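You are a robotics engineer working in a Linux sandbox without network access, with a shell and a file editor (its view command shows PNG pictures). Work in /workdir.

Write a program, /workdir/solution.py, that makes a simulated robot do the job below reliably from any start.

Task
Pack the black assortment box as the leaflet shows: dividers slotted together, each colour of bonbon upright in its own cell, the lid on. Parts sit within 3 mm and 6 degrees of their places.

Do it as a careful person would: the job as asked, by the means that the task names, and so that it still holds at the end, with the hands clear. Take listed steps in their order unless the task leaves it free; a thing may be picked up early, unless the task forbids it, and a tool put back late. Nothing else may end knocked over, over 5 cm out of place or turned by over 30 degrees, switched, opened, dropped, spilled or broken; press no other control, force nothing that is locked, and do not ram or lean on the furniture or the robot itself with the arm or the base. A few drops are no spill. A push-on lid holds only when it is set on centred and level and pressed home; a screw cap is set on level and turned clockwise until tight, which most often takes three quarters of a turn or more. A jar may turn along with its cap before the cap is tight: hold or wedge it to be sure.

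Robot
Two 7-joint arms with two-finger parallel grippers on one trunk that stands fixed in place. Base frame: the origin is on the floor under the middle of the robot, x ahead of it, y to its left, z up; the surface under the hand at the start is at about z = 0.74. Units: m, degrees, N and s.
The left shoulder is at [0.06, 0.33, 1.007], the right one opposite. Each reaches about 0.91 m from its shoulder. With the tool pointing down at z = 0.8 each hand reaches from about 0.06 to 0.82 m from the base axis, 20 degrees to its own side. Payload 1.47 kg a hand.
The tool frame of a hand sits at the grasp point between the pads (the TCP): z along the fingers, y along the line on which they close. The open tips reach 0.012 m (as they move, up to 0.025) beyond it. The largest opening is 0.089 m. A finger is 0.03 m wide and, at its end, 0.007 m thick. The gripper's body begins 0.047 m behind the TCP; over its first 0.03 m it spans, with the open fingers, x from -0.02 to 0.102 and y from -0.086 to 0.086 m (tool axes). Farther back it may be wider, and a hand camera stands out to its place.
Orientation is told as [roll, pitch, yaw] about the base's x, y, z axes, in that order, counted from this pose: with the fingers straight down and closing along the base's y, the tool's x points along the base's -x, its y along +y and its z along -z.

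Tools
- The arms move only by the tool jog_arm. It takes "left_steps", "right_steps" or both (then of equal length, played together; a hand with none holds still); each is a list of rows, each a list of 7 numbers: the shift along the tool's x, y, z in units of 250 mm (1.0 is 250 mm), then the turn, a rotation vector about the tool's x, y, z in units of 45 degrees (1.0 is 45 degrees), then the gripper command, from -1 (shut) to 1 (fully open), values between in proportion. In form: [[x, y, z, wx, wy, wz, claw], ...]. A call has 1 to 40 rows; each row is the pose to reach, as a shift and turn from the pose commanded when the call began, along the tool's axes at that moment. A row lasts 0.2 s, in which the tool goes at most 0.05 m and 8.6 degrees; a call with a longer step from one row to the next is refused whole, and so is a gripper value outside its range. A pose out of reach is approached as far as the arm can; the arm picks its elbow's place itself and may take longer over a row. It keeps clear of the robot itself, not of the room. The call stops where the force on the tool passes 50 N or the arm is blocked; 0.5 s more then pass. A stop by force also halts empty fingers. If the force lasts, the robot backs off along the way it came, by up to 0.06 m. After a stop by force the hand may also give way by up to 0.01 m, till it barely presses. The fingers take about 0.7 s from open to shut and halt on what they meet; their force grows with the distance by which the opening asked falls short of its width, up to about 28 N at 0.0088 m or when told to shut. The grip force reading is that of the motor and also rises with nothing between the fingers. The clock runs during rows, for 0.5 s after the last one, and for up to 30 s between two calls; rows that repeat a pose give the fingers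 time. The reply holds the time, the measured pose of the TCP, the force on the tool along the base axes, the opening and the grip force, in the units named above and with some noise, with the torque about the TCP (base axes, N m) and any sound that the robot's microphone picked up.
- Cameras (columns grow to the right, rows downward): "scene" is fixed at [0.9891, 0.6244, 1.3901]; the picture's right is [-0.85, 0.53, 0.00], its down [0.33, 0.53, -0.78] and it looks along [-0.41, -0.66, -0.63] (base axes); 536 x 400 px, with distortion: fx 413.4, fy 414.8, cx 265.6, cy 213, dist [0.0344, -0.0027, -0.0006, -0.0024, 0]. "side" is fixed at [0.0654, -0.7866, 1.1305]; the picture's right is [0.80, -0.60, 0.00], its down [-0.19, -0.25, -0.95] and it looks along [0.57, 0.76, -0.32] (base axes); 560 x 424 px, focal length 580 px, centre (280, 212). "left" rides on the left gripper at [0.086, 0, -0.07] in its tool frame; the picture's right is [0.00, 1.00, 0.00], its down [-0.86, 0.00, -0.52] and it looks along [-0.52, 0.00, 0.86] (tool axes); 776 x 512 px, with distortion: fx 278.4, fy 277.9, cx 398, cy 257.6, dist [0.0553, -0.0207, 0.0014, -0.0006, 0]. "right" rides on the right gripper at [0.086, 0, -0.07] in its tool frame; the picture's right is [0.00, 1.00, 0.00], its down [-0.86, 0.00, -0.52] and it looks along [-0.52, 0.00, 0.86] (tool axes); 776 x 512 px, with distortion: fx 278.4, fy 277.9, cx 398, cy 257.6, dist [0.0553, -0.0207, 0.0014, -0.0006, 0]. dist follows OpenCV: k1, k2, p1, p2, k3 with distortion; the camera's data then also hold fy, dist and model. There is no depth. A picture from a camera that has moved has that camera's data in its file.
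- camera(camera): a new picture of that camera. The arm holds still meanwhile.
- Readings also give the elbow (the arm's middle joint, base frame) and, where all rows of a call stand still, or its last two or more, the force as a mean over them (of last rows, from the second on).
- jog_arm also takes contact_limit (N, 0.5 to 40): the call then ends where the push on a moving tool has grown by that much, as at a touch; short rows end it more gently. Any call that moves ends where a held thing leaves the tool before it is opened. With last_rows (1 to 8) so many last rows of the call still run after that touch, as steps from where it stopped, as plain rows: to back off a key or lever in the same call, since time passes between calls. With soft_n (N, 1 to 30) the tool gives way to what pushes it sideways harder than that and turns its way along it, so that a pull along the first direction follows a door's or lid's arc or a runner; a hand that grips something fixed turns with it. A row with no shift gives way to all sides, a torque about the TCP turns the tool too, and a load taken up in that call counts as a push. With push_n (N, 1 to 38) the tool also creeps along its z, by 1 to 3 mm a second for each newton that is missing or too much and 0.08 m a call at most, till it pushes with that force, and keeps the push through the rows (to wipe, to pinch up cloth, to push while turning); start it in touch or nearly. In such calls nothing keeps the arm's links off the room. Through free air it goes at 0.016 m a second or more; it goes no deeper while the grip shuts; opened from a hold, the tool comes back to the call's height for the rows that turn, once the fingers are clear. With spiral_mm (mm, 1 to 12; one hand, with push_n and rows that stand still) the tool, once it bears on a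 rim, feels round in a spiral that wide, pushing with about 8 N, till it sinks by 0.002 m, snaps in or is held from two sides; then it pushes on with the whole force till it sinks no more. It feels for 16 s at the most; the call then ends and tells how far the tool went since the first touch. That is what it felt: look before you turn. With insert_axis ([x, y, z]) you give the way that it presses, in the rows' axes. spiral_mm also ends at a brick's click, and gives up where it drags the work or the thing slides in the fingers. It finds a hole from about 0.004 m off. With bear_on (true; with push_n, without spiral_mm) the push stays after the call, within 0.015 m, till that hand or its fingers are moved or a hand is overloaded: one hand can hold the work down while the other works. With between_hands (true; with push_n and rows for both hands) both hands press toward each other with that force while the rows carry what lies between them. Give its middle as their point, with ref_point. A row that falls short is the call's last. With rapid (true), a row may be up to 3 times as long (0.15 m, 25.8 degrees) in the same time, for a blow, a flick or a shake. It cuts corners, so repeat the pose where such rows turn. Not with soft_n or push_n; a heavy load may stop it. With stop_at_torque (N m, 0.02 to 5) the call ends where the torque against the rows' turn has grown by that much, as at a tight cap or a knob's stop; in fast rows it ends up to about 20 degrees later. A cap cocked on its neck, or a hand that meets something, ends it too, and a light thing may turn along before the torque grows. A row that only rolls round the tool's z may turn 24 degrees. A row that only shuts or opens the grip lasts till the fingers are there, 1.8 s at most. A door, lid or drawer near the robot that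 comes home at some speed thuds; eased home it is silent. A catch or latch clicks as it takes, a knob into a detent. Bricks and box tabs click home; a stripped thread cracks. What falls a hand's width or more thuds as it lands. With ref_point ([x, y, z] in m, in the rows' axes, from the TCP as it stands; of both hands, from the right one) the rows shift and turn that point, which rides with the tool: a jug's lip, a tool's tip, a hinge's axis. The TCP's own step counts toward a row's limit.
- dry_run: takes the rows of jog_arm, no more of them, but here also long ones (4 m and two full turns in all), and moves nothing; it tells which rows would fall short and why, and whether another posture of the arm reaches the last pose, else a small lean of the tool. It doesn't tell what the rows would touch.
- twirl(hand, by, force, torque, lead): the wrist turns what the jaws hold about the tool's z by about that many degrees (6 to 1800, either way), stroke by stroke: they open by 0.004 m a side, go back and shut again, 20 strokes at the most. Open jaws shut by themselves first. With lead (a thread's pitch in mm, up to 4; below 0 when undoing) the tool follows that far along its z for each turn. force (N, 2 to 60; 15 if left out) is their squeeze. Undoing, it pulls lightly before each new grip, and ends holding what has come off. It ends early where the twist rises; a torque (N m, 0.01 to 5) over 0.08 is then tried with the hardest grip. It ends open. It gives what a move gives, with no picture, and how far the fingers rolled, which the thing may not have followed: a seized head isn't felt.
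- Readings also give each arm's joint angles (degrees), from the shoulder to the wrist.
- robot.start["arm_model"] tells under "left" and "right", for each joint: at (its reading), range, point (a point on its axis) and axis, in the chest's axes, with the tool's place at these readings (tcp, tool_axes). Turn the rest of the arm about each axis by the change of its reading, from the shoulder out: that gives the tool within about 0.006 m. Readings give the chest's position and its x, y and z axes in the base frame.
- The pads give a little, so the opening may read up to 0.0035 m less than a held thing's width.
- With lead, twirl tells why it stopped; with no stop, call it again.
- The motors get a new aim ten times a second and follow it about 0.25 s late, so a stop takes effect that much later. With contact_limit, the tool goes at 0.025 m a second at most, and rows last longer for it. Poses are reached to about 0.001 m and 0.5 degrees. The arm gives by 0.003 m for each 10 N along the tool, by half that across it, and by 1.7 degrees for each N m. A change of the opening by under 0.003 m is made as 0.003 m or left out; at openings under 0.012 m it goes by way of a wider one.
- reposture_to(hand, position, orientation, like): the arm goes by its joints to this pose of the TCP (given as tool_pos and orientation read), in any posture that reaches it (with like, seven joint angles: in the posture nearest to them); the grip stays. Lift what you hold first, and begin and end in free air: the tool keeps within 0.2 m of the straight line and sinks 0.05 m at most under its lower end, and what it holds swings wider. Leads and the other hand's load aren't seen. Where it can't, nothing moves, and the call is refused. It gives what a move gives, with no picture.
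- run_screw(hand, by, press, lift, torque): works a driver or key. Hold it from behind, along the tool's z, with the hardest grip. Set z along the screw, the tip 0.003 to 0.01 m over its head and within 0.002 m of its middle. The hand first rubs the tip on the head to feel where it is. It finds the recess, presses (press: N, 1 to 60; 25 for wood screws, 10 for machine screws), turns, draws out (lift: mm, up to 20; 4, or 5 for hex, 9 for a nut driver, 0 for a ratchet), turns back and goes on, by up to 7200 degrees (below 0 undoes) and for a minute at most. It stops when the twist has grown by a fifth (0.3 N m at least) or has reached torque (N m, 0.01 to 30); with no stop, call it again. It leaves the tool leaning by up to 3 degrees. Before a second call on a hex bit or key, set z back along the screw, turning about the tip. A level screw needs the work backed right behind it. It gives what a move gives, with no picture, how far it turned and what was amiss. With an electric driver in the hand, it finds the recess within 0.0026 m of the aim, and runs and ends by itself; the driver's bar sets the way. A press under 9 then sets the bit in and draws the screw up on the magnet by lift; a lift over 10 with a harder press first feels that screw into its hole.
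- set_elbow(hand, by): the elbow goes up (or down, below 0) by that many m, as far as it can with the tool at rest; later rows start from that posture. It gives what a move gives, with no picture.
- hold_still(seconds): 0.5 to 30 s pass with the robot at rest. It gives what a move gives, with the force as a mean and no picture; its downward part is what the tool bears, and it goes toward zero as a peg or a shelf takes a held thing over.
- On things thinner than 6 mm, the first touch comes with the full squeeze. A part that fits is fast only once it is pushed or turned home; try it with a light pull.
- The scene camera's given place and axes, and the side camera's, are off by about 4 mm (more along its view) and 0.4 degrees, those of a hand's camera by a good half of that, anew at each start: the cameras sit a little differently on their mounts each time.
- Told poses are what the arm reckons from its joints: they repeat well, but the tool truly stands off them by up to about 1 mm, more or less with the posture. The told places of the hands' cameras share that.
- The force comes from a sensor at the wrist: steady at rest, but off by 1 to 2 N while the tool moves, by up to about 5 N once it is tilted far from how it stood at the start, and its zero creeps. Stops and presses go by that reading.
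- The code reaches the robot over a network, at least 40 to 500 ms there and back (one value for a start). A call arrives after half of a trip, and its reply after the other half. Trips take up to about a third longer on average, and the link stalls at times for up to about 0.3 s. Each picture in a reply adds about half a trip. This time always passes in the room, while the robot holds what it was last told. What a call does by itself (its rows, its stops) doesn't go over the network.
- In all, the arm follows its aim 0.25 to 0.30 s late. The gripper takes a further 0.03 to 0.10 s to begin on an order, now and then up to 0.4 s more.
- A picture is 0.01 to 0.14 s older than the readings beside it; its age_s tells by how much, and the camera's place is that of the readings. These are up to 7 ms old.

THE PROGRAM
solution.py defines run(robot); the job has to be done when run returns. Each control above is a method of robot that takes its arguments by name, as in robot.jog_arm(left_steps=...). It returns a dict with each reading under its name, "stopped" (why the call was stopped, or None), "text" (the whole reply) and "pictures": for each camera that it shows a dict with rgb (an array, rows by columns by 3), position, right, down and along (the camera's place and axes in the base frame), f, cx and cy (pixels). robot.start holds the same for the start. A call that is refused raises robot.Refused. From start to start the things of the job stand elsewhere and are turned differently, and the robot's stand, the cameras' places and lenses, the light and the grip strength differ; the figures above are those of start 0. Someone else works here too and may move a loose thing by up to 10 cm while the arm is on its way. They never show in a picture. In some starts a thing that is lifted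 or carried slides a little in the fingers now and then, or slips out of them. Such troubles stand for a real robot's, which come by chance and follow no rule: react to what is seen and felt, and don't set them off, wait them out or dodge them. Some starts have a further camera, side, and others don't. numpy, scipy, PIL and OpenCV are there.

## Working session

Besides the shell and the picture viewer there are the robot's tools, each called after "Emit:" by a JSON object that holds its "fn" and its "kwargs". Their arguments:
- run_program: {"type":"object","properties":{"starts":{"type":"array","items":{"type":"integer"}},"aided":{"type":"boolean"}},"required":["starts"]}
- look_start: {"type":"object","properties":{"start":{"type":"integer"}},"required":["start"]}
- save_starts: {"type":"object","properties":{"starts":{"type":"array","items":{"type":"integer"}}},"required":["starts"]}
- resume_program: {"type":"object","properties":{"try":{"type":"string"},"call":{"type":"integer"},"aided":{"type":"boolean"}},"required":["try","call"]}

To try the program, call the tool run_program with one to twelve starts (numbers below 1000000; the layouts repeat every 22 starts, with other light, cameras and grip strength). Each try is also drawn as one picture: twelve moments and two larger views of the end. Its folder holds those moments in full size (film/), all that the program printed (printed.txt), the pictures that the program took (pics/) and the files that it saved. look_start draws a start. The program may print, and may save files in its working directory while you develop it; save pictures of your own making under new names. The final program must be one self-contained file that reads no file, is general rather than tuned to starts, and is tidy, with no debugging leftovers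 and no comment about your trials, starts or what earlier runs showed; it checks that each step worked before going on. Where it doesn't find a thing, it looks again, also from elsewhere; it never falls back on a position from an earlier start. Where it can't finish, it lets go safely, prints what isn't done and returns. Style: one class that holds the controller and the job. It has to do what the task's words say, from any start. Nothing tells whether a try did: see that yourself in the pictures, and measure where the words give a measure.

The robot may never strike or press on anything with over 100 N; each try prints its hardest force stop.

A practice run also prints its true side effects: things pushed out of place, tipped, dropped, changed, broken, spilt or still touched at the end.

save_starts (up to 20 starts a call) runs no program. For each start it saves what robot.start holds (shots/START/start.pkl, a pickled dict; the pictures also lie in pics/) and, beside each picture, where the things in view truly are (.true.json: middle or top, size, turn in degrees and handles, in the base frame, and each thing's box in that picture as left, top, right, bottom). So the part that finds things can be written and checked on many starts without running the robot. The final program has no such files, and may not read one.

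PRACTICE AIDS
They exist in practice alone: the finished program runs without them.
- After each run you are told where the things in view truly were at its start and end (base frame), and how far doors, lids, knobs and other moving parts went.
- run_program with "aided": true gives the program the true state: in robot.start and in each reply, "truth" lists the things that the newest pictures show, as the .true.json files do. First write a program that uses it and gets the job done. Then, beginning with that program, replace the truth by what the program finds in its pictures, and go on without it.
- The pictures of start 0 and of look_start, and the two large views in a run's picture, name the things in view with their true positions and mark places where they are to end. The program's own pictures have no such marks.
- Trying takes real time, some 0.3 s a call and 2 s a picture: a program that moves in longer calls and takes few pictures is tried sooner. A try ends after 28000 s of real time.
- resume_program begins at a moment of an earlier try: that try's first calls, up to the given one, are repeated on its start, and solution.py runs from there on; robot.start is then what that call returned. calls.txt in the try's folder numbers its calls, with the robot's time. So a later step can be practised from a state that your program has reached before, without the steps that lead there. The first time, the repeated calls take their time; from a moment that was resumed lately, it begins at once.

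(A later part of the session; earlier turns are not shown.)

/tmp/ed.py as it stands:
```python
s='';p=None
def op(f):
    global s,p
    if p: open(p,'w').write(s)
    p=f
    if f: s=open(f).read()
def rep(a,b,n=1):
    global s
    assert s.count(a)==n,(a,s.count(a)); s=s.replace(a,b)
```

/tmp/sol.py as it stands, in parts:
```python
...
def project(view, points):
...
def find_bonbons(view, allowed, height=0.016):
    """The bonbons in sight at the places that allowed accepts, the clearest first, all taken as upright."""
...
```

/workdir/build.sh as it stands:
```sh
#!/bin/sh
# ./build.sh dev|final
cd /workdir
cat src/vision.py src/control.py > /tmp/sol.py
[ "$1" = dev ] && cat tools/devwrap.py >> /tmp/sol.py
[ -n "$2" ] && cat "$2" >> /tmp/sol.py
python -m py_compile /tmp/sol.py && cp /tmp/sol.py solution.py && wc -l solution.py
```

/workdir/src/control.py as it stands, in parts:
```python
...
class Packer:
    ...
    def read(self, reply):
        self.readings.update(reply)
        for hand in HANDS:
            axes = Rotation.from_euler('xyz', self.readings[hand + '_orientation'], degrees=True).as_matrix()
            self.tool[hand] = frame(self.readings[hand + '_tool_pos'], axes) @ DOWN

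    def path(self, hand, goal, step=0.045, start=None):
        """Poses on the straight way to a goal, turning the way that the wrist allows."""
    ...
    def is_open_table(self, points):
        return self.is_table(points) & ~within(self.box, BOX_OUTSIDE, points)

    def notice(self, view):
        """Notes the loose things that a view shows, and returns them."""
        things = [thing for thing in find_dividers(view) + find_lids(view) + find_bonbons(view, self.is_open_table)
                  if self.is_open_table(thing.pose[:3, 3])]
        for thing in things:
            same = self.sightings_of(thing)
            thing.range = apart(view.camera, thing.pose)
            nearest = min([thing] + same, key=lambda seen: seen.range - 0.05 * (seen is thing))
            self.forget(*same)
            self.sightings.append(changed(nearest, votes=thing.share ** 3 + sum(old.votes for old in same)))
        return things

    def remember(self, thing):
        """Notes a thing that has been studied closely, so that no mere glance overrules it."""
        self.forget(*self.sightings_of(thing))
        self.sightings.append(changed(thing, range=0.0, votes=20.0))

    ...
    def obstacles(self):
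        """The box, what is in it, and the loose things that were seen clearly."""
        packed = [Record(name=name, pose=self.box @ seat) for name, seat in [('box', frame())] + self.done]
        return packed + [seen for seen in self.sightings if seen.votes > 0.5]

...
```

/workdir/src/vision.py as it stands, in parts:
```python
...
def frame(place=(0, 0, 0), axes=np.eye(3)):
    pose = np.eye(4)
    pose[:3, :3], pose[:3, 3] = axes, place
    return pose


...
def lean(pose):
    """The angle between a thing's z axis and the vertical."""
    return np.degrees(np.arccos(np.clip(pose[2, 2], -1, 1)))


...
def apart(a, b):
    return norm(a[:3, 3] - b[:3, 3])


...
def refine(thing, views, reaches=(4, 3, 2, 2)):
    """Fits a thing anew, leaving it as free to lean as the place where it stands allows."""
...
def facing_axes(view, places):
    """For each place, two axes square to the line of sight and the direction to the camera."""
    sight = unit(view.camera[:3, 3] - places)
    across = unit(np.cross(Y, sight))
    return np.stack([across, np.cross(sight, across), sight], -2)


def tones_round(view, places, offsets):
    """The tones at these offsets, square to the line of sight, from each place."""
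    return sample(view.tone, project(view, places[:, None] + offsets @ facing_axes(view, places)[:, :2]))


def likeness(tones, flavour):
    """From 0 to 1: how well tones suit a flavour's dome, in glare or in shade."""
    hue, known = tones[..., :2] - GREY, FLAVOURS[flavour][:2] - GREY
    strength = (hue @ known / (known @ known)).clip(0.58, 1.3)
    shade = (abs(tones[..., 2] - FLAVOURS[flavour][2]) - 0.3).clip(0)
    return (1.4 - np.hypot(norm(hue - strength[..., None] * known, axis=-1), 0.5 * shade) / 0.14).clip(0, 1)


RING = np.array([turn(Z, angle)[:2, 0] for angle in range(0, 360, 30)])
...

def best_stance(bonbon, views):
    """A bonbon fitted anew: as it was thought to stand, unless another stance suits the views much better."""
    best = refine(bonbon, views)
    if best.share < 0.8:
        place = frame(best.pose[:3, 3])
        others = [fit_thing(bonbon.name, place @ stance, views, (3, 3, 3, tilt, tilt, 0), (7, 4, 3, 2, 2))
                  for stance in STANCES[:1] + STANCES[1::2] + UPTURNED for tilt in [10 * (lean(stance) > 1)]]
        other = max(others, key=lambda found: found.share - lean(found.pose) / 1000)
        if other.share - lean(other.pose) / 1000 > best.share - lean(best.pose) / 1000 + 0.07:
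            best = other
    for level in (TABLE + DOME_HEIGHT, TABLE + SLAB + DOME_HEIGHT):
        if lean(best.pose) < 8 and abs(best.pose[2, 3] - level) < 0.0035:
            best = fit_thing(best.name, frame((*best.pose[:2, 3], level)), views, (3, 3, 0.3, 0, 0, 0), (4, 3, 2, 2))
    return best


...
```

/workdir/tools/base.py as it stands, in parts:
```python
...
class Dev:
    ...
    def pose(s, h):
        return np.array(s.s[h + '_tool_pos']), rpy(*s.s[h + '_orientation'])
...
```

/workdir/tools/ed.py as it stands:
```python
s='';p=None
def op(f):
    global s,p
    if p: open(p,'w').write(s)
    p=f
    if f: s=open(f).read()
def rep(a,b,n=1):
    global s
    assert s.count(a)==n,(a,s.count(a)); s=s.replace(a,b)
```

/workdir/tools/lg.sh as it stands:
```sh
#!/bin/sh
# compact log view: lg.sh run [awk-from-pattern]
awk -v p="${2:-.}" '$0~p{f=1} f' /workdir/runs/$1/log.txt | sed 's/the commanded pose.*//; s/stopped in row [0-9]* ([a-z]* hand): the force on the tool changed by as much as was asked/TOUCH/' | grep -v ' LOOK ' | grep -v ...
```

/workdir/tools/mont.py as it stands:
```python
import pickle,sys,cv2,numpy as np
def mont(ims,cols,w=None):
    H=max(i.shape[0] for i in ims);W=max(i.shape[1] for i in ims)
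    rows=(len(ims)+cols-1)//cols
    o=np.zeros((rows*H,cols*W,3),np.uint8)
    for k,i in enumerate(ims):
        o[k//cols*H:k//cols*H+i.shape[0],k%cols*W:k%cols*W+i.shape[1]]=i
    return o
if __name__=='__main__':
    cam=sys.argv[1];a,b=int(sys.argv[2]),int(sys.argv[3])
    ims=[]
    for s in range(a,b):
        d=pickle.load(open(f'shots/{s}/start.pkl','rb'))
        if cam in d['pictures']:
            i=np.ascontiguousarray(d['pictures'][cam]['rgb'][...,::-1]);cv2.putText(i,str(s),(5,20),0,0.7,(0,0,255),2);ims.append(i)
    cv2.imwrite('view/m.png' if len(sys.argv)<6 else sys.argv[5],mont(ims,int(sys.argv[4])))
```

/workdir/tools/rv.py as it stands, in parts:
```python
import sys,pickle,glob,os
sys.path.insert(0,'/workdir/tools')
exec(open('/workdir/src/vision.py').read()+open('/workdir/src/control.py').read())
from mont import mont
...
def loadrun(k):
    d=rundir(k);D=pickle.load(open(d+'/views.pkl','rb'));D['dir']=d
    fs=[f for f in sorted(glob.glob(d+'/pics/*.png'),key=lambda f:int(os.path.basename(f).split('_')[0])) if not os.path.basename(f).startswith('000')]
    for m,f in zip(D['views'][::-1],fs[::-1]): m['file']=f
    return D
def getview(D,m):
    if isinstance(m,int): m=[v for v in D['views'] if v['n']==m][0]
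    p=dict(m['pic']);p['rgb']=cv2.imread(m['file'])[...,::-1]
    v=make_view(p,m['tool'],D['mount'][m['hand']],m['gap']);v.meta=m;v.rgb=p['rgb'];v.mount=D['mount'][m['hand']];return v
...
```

```bash
cd /workdir; tools/lg.sh 041_start54 'set_down' 170 | grep -v survey | head -50; cat > /tmp/t.py <<'E'
import sys; sys.path.insert(0,'/workdir/tools')
from rv import *
D=loadrun('041_start54')
ims=[]
for m in D['views']:
    t=[t for t in m['truth'] if 'cherry' in t['name']]
    if not t or t[0]['centre'][0]>0.45: continue
    v=getview(D,m); p=np.array(t[0]['centre']); c=project(v,p).astype(int)
    if not (0<c[0]<776 and 0<c[1]<512): continue
    im=cv2.copyMakeBorder(v.rgb[...,::-1],80,80,80,80,0)[c[1]:c[1]+160,c[0]:c[0]+160]
    im=cv2.resize(im,None,fx=2,fy=2); cv2.putText(im,f"{m['n']} {m['who'][-18:]} t{t[0]['tilt']}",(3,15),0,0.5,(255,0,0),1); ims.append(im)
    print(m['n'],m['who'],[(b.name,b.pose[:3,3].round(3),round(b.share,2)) for b in find_bonbons(v,lambda q: norm(q[...,:2]-p[:2],axis=-1)<0.03)])
cv2.imwrite('/tmp/o.png',mont(ims,5))
E
python /tmp/t.py
```

```text
   !! set_down
34 t153 locate/search_box/lift_out/start_afresh/empty/set_down/travel r [400.3 -210.8 793.5] e[0.3 -0.8 -4.5]0.6 F[0.4 0.0 0.2] g26.0/5.5 q[74 -55 82]
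35 t153 locate/search_box/lift_out/start_afresh/empty/set_down/travel r [399.7 -210.0 798.4] e[-0.3 -0.0 0.4]0.1 F[0.1 -0.6 -0.2] g26.0/5.5 q[73 -54 83]
36 t157 locate/search_box/lift_out/start_afresh/empty/set_down r [400.2 -210.0 782.0] e[0.2 -0.0 5.0]0.1 F[0.1 -0.1 0.4] g26.4/5.5 q[74 -54 76] TOUCH; 
37 t158 locate/search_box/lift_out/start_afresh/empty/let_go/set_gap r [400.2 -210.0 782.0] e[0.0 0.0 0.0]0.0 F[0.2 0.1 0.4] g33.6/0.0 q[74 -54 76]
38 t159 locate/search_box/lift_out/start_afresh/empty/let_go r [400.2 -209.8 826.9] e[0.0 0.2 -0.1]0.0 F[0.1 0.4 -0.1] g33.6/0.1 q[70 -52 89]
   !! search cherry
39 t161 locate/search_box/lift_out/start_afresh/search/look_down/travel r [332.7 -188.0 880.3] e[-0.0 0.5 0.2]0.4 F[0.1 -0.2 0.2] g33.6/0.1 q[65 -28 120]
41 t163 locate/search_box/lift_out/start_afresh/search/look_down/travel r [402.6 -118.1 880.5] e[-0.1 0.4 0.4]0.3 F[-0.1 -0.2 0.5] g33.6/0.1 q[69 -30 114]
   FIT refit_box box [603.3 -91.4 739.4] y-90.2 l0.0 d[0.2 -0.5 -0.6][-0.0 0.0 0.2] 0.90/155 TRUE [604 -91 751] y-90 t0
   PLAN cherry [404 -210 761] lean 0 right yaw 120 tilt -0 cost -0.37 crowd 0.00 room 0.310 twist -79 spare 0.360
43 t166 take/travel r [402.8 -210.2 833.0] e[-0.7 0.3 -0.4]0.2 F[0.4 0.0 0.0] g43.6/0.0 q[65 -47 88]
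   FIT confirm cherry [402.6 -210.2 756.8] y0.0 l0.0 d[-0.9 0.3 -4.6][0.0 0.0 0.0] 0.68/32 TRUE [402 -208 753] y144 t131
   FIT stance cherry [402.1 -209.8 755.6] y-45.6 l132.8 d[-0.5 0.4 -1.2][-133.5 60.3 54.9] 1.00/31 TRUE [402 -208 753] y144 t131
45 t169 take r [402.2 -209.7 777.4] e[0.1 0.1 -0.2]0.2 F[-0.3 -0.2 -0.1] g43.6/0.0 q[67 -47 75]
   FIT stance cherry [404.7 -213.6 758.9] y-95.2 l48.9 d[2.6 -3.8 3.2][20.9 49.4 -80.5] 0.70/52 TRUE [402 -208 753] y144 t131
47 t171 take/let_go/set_gap r [402.4 -209.5 777.5] e[0.3 0.3 -0.1]0.2 F[0.2 -0.3 0.2] g43.6/0.1 q[67 -47 75]
48 t172 take/let_go r [401.9 -210.3 823.1] e[-0.2 -0.5 0.5]0.2 F[-0.1 -0.3 0.1] g43.6/0.3 q[65 -46 87]
   !! take failed cherry
   PLAN cherry [405 -214 759] lean 49 right yaw 114 tilt -20 cost 1.14 crowd 1.31 room 0.296 twist -72 spare 0.341
49 t174 take/travel r [415.5 -236.2 826.7] e[0.8 -0.1 0.2]0.4 F[0.4 -0.1 -0.1] g43.6/0.0 q[72 -66 53]
   FIT confirm cherry [405.3 -215.8 759.8] y-95.2 l48.9 d[0.6 -2.1 0.9][0.0 -0.0 -0.0] 0.97/35 TRUE [402 -208 753] y144 t131
   FIT stance cherry [405.4 -215.9 759.9] y-95.2 l48.9 d[0.1 -0.2 0.2][0.0 -0.0 -0.0] 0.97/35 TRUE [402 -208 753] y144 t131
   !! take failed cherry
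   !! search_box cherry
51 t178 locate/search_box/look_down/travel r [547.4 -58.4 849.9] e[0.3 0.6 -0.2]0.4 F[0.1 -0.7 0.1] g43.6/0.0 q[81 -53 52]
   FIT refit_box box [603.3 -91.3 739.5] y-90.1 l0.0 d[0.0 0.2 -0.5][-0.0 -0.0 0.1] 1.00/148 TRUE [604 -91 751] y-90 t0
   !! search cherry
53 t181 locate/search/look_down/travel r [313.1 -216.4 879.2] e[-0.3 -0.2 -0.9]0.2 F[0.4 -0.4 0.4] g43.6/0.1 q[170 -131 36]
56 !! REPOSTURE right [23.7, -32.6, -39.0, 137.7, -21.2, 70.1, -3.1] None
57 t190 locate/search/look_down/travel r [374.4 -178.2 879.8] e[-0.3 0.4 -0.3]0.1 F[0.4 -0.9 0.8] g43.6/0.1 q[34 -6 42]
   FIT refit_box box [603.3 -91.3 740.0] y-90.1 l0.0 d[0.0 0.0 0.0][0.0 0.0 0.0] 0.00/0 TRUE [604 -91 751] y-90 t0
!! FAILED the cherry was not found
40 locate/search_box/lift_out/start_afresh/search/look_down [('espresso', array([ 0.403, -0.212,  0.76 ]), np.float64(0.76))]
42 locate/search_box/lift_out/start_afresh/search/look_down [('espresso', array([ 0.404, -0.21 ,  0.761]), np.float64(0.63))]
44 take [('espresso', array([ 0.402, -0.21 ,  0.756]), np.float64(0.88))]
46 take []
50 take []
52 locate/search_box/look_down []
54 locate/search/look_down [('espresso', array([ 0.404, -0.212,  0.755]), np.float64(0.83))]
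58 locate/search/look_down [('espresso', array([ 0.403, -0.211,  0.76 ]), np.float64(0.68))]
62 locate/survey [('espresso', array([ 0.4  , -0.211,  0.757]), np.float64(0.79))]
64 locate/survey []
65 locate/survey [('espresso', array([ 0.403, -0.212,  0.757]), np.float64(0.76))]
68 locate/survey []
72 locate/survey []
73 locate/survey [('espresso', array([ 0.401, -0.213,  0.756]), np.float64(0.79))]
75 locate/survey []
76 locate/survey []
78 locate/survey [('espresso', array([ 0.405, -0.206,  0.756]), np.float64(0.65))]
79 locate/survey [('espresso', array([ 0.4  , -0.211,  0.759]), np.float64(0.76))]
84 locate/survey [('espresso', array([ 0.403, -0.213,  0.759]), np.float64(0.65))]
87 locate/survey [('espresso', array([ 0.403, -0.211,  0.758]), np.float64(0.61))]
90 locate/survey []
```

View /tmp/o.png

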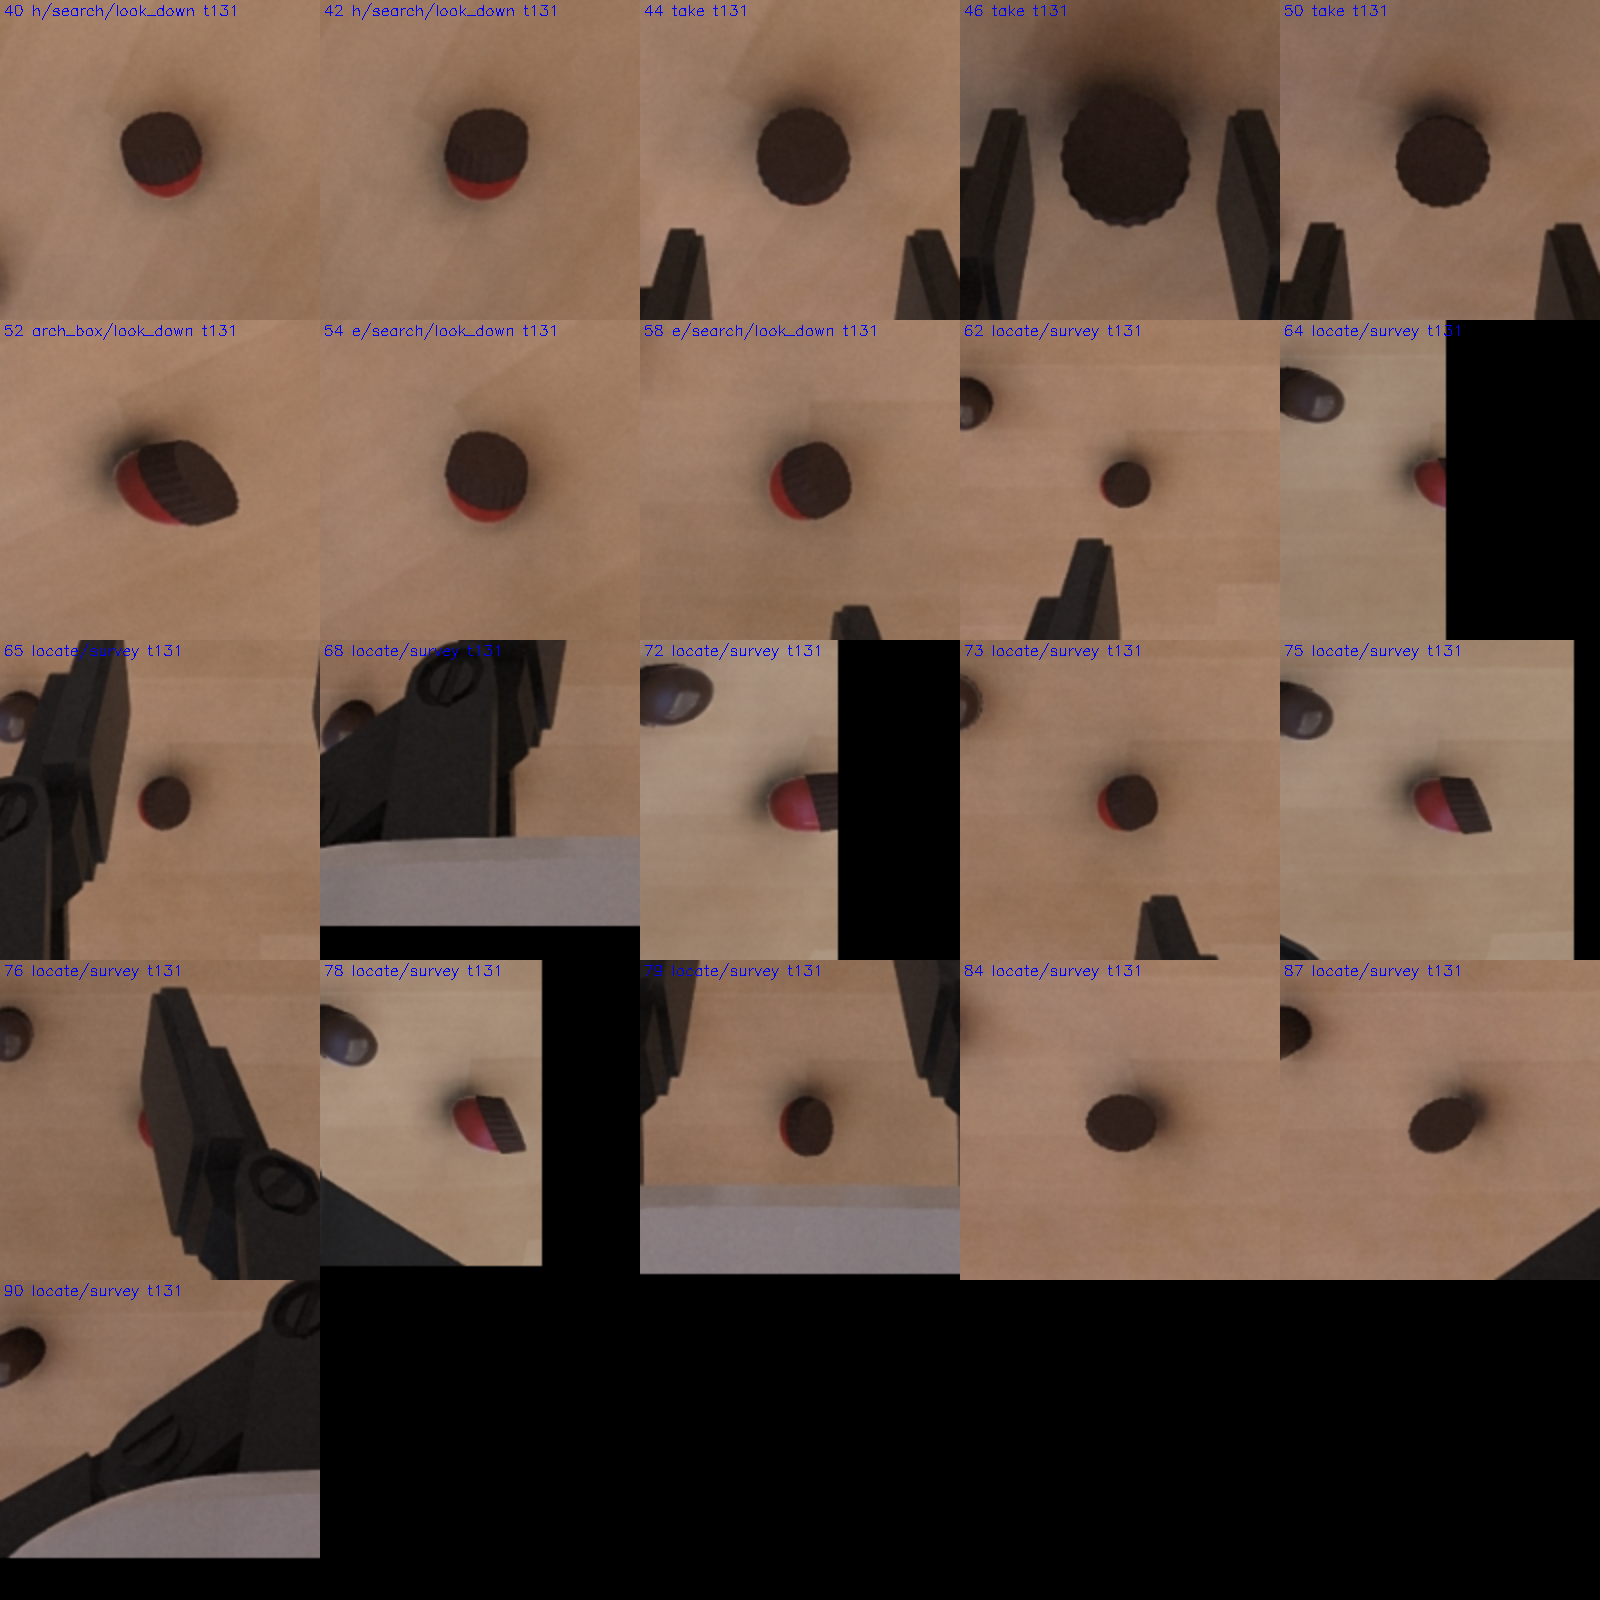

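```bash
cd /workdir; python - <<'E'
exec(open('tools/ed.py').read())
op('src/vision.py')
rep("""def best_stance(bonbon, views):
    \"\"\"A bonbon fitted anew: as it was thought to stand, unless another stance suits the views much better.\"\"\"
    best = refine(bonbon, views)
    if best.share < 0.8:
""","""def cup_for_dome(bonbon, view):
    \"\"\"The share of a bonbon that is as brown as its cup where its dome should show.\"\"\"
    place, up = bonbon.pose[:3, 3], bonbon.pose[:3, 2]
    dome = np.c_[0.008 * RING, np.full(len(RING), 0.0115)] @ facing_axes(view, place) @ up > 0.002
    tones = tones_round(view, place[None], 0.008 * RING)
    return np.mean(dome & (likeness(tones, 'espresso') > likeness(tones, bonbon.name) + 0.2))


def best_stance(bonbon, views):
    \"\"\"A bonbon fitted anew: as it was thought to stand, unless another stance suits the views much better.\"\"\"
    def merit(found):
        return found.share - lean(found.pose) / 1000 - 0.4 * np.mean([cup_for_dome(found, view) for view in views])

    best = refine(bonbon, views)
    if merit(best) < 0.8 - lean(best.pose) / 1000:
""")
rep("""        other = max(others, key=lambda found: found.share - lean(found.pose) / 1000)
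        if other.share - lean(other.pose) / 1000 > best.share - lean(best.pose) / 1000 + 0.07:
            best = other
""","""        best = max([best] + others, key=lambda found: merit(found) + 0.07 * (found is best))
""")
op('src/control.py')
rep("""                  if self.is_open_table(thing.pose[:3, 3])]
""","""                  if self.is_open_table(thing.pose[:3, 3]) and not self.is_upturned(thing)]
""")
rep("""    def remember(self, thing):""","""    def is_upturned(self, thing):
        \"\"\"Whether what looks like the espresso is the brown cup of another bonbon that is known to lie there.\"\"\"
        return thing.name == 'espresso' and any(seen.name != thing.name and apart(seen.pose, thing.pose) < 0.012
                                                for seen in self.obstacles())

    def remember(self, thing):""")
op(None)
E
cat > /tmp/t.py <<'E'
import sys; sys.path.insert(0,'/workdir/tools')
from rv import *
from multiprocessing import Pool
def one(r):
    D=loadrun(r); out=[]; V=D['views']
    for a,b in zip(V,V[1:]):
        if not (a['who'].endswith('take') and b['who'].endswith('take') and b['n']-a['n']==2): continue
        T=[t for t in b['truth'] if 'bonbon' in t['name'] and norm(np.array(t['centre'])-b['tool'][:3,3])<0.04]
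        if not T or b['gap']<0.04: continue
        t=min(T,key=lambda t:norm(np.array(t['centre'])-b['tool'][:3,3])); name=t['name'].split()[0]
        vs=[getview(D,a),getview(D,b)]; th=Record(name=name,hidden=0.0,pose=frame(np.array(t['centre'])-0.001*Z))
        f=best_stance(th,vs); w=[round(float(cup_for_dome(refine(th,vs),v)),2) for v in vs]
        out.append((r,b['n'],name,t['tilt'],round(lean(f.pose)),round(float(f.share),2),w))
    return out
rs=[os.path.basename(r) for r in sorted(glob.glob('/workdir/runs/035*')+glob.glob('/workdir/runs/039*')+glob.glob('/workdir/runs/04[01]*'))]
res=sum(Pool(4).map(one,rs),[])
print(len(res))
for o in res:
    if o[3]>0 or o[4]>0 or max(o[6])>0: print(o)
E
python /tmp/t.py
```

```text
115
('035_start45', 109, 'coconut', 0, 21, 0.87, [0.0, 0.0])
('035_start50', 96, 'coconut', 0, 0, 0.67, [0.0, 0.58])
('035_start54', 97, 'coconut', 0, 0, 0.76, [0.0, 0.17])
('035_start56', 112, 'coconut', 0, 0, 0.83, [0.0, 0.17])
('039_start51', 64, 'cherry', 84, 85, 0.9, [0.42, 0.42])
('039_start51', 71, 'cherry', 84, 84, 0.92, [0.0, 0.0])
('039_start51', 142, 'lime', 84, 83, 0.79, [0.0, 0.0])
('039_start51', 148, 'lime', 84, 86, 0.84, [0.0, 0.25])
('039_start51', 224, 'lemon', 98, 100, 0.95, [0.67, 0.5])
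('039_start51', 231, 'lemon', 98, 98, 0.69, [0.0, 0.0])
('039_start51', 336, 'apricot', 98, 98, 0.89, [0.42, 0.42])
('039_start51', 343, 'apricot', 98, 98, 0.79, [0.0, 0.0])
('040_start52', 68, 'cherry', 98, 101, 0.88, [0.92, 0.83])
('040_start52', 74, 'cherry', 98, 99, 0.89, [0.0, 0.0])
('040_start52', 247, 'lemon', 98, 100, 0.86, [0.5, 0.33])
('040_start52', 254, 'lemon', 98, 98, 0.81, [0.0, 0.0])
('040_start52', 303, 'coconut', 30, 29, 0.82, [0.0, 0.0])
('040_start52', 309, 'coconut', 30, 0, 0.52, [0.0, 0.0])
('040_start52', 348, 'apricot', 0, 7, 0.6, [0.0, 0.0])
('040_start52', 391, 'espresso', 98, 24, 0.81, [0.0, 0.0])
('040_start52', 456, 'espresso', 98, 99, 0.88, [0.0, 0.0])
('040_start52', 462, 'espresso', 98, 95, 0.92, [0.0, 0.0])
('041_start54', 46, 'cherry', 131, 130, 0.74, [1.0, 1.0])
```

```bash
cd /workdir; python - <<'E'
exec(open('tools/ed.py').read())
op('src/vision.py')
rep("""    return np.mean(dome & (likeness(tones, 'espresso') > likeness(tones, bonbon.name) + 0.2))
""","""    return np.mean(dome & (tones[..., 2] < -0.7) & (likeness(tones, 'espresso') > likeness(tones, bonbon.name) + 0.2))
""")
op(None)
E
python /tmp/t.py | grep -E 'coconut|start54|start52. 68'; ./build.sh dev
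```

```text
('035_start45', 109, 'coconut', 0, 21, 0.87, [0.0, 0.0])
('040_start52', 303, 'coconut', 30, 29, 0.82, [0.0, 0.0])
('040_start52', 309, 'coconut', 30, 0, 0.52, [0.0, 0.0])
('041_start54', 46, 'cherry', 131, 130, 0.74, [1.0, 1.0])
1565 solution.py
```

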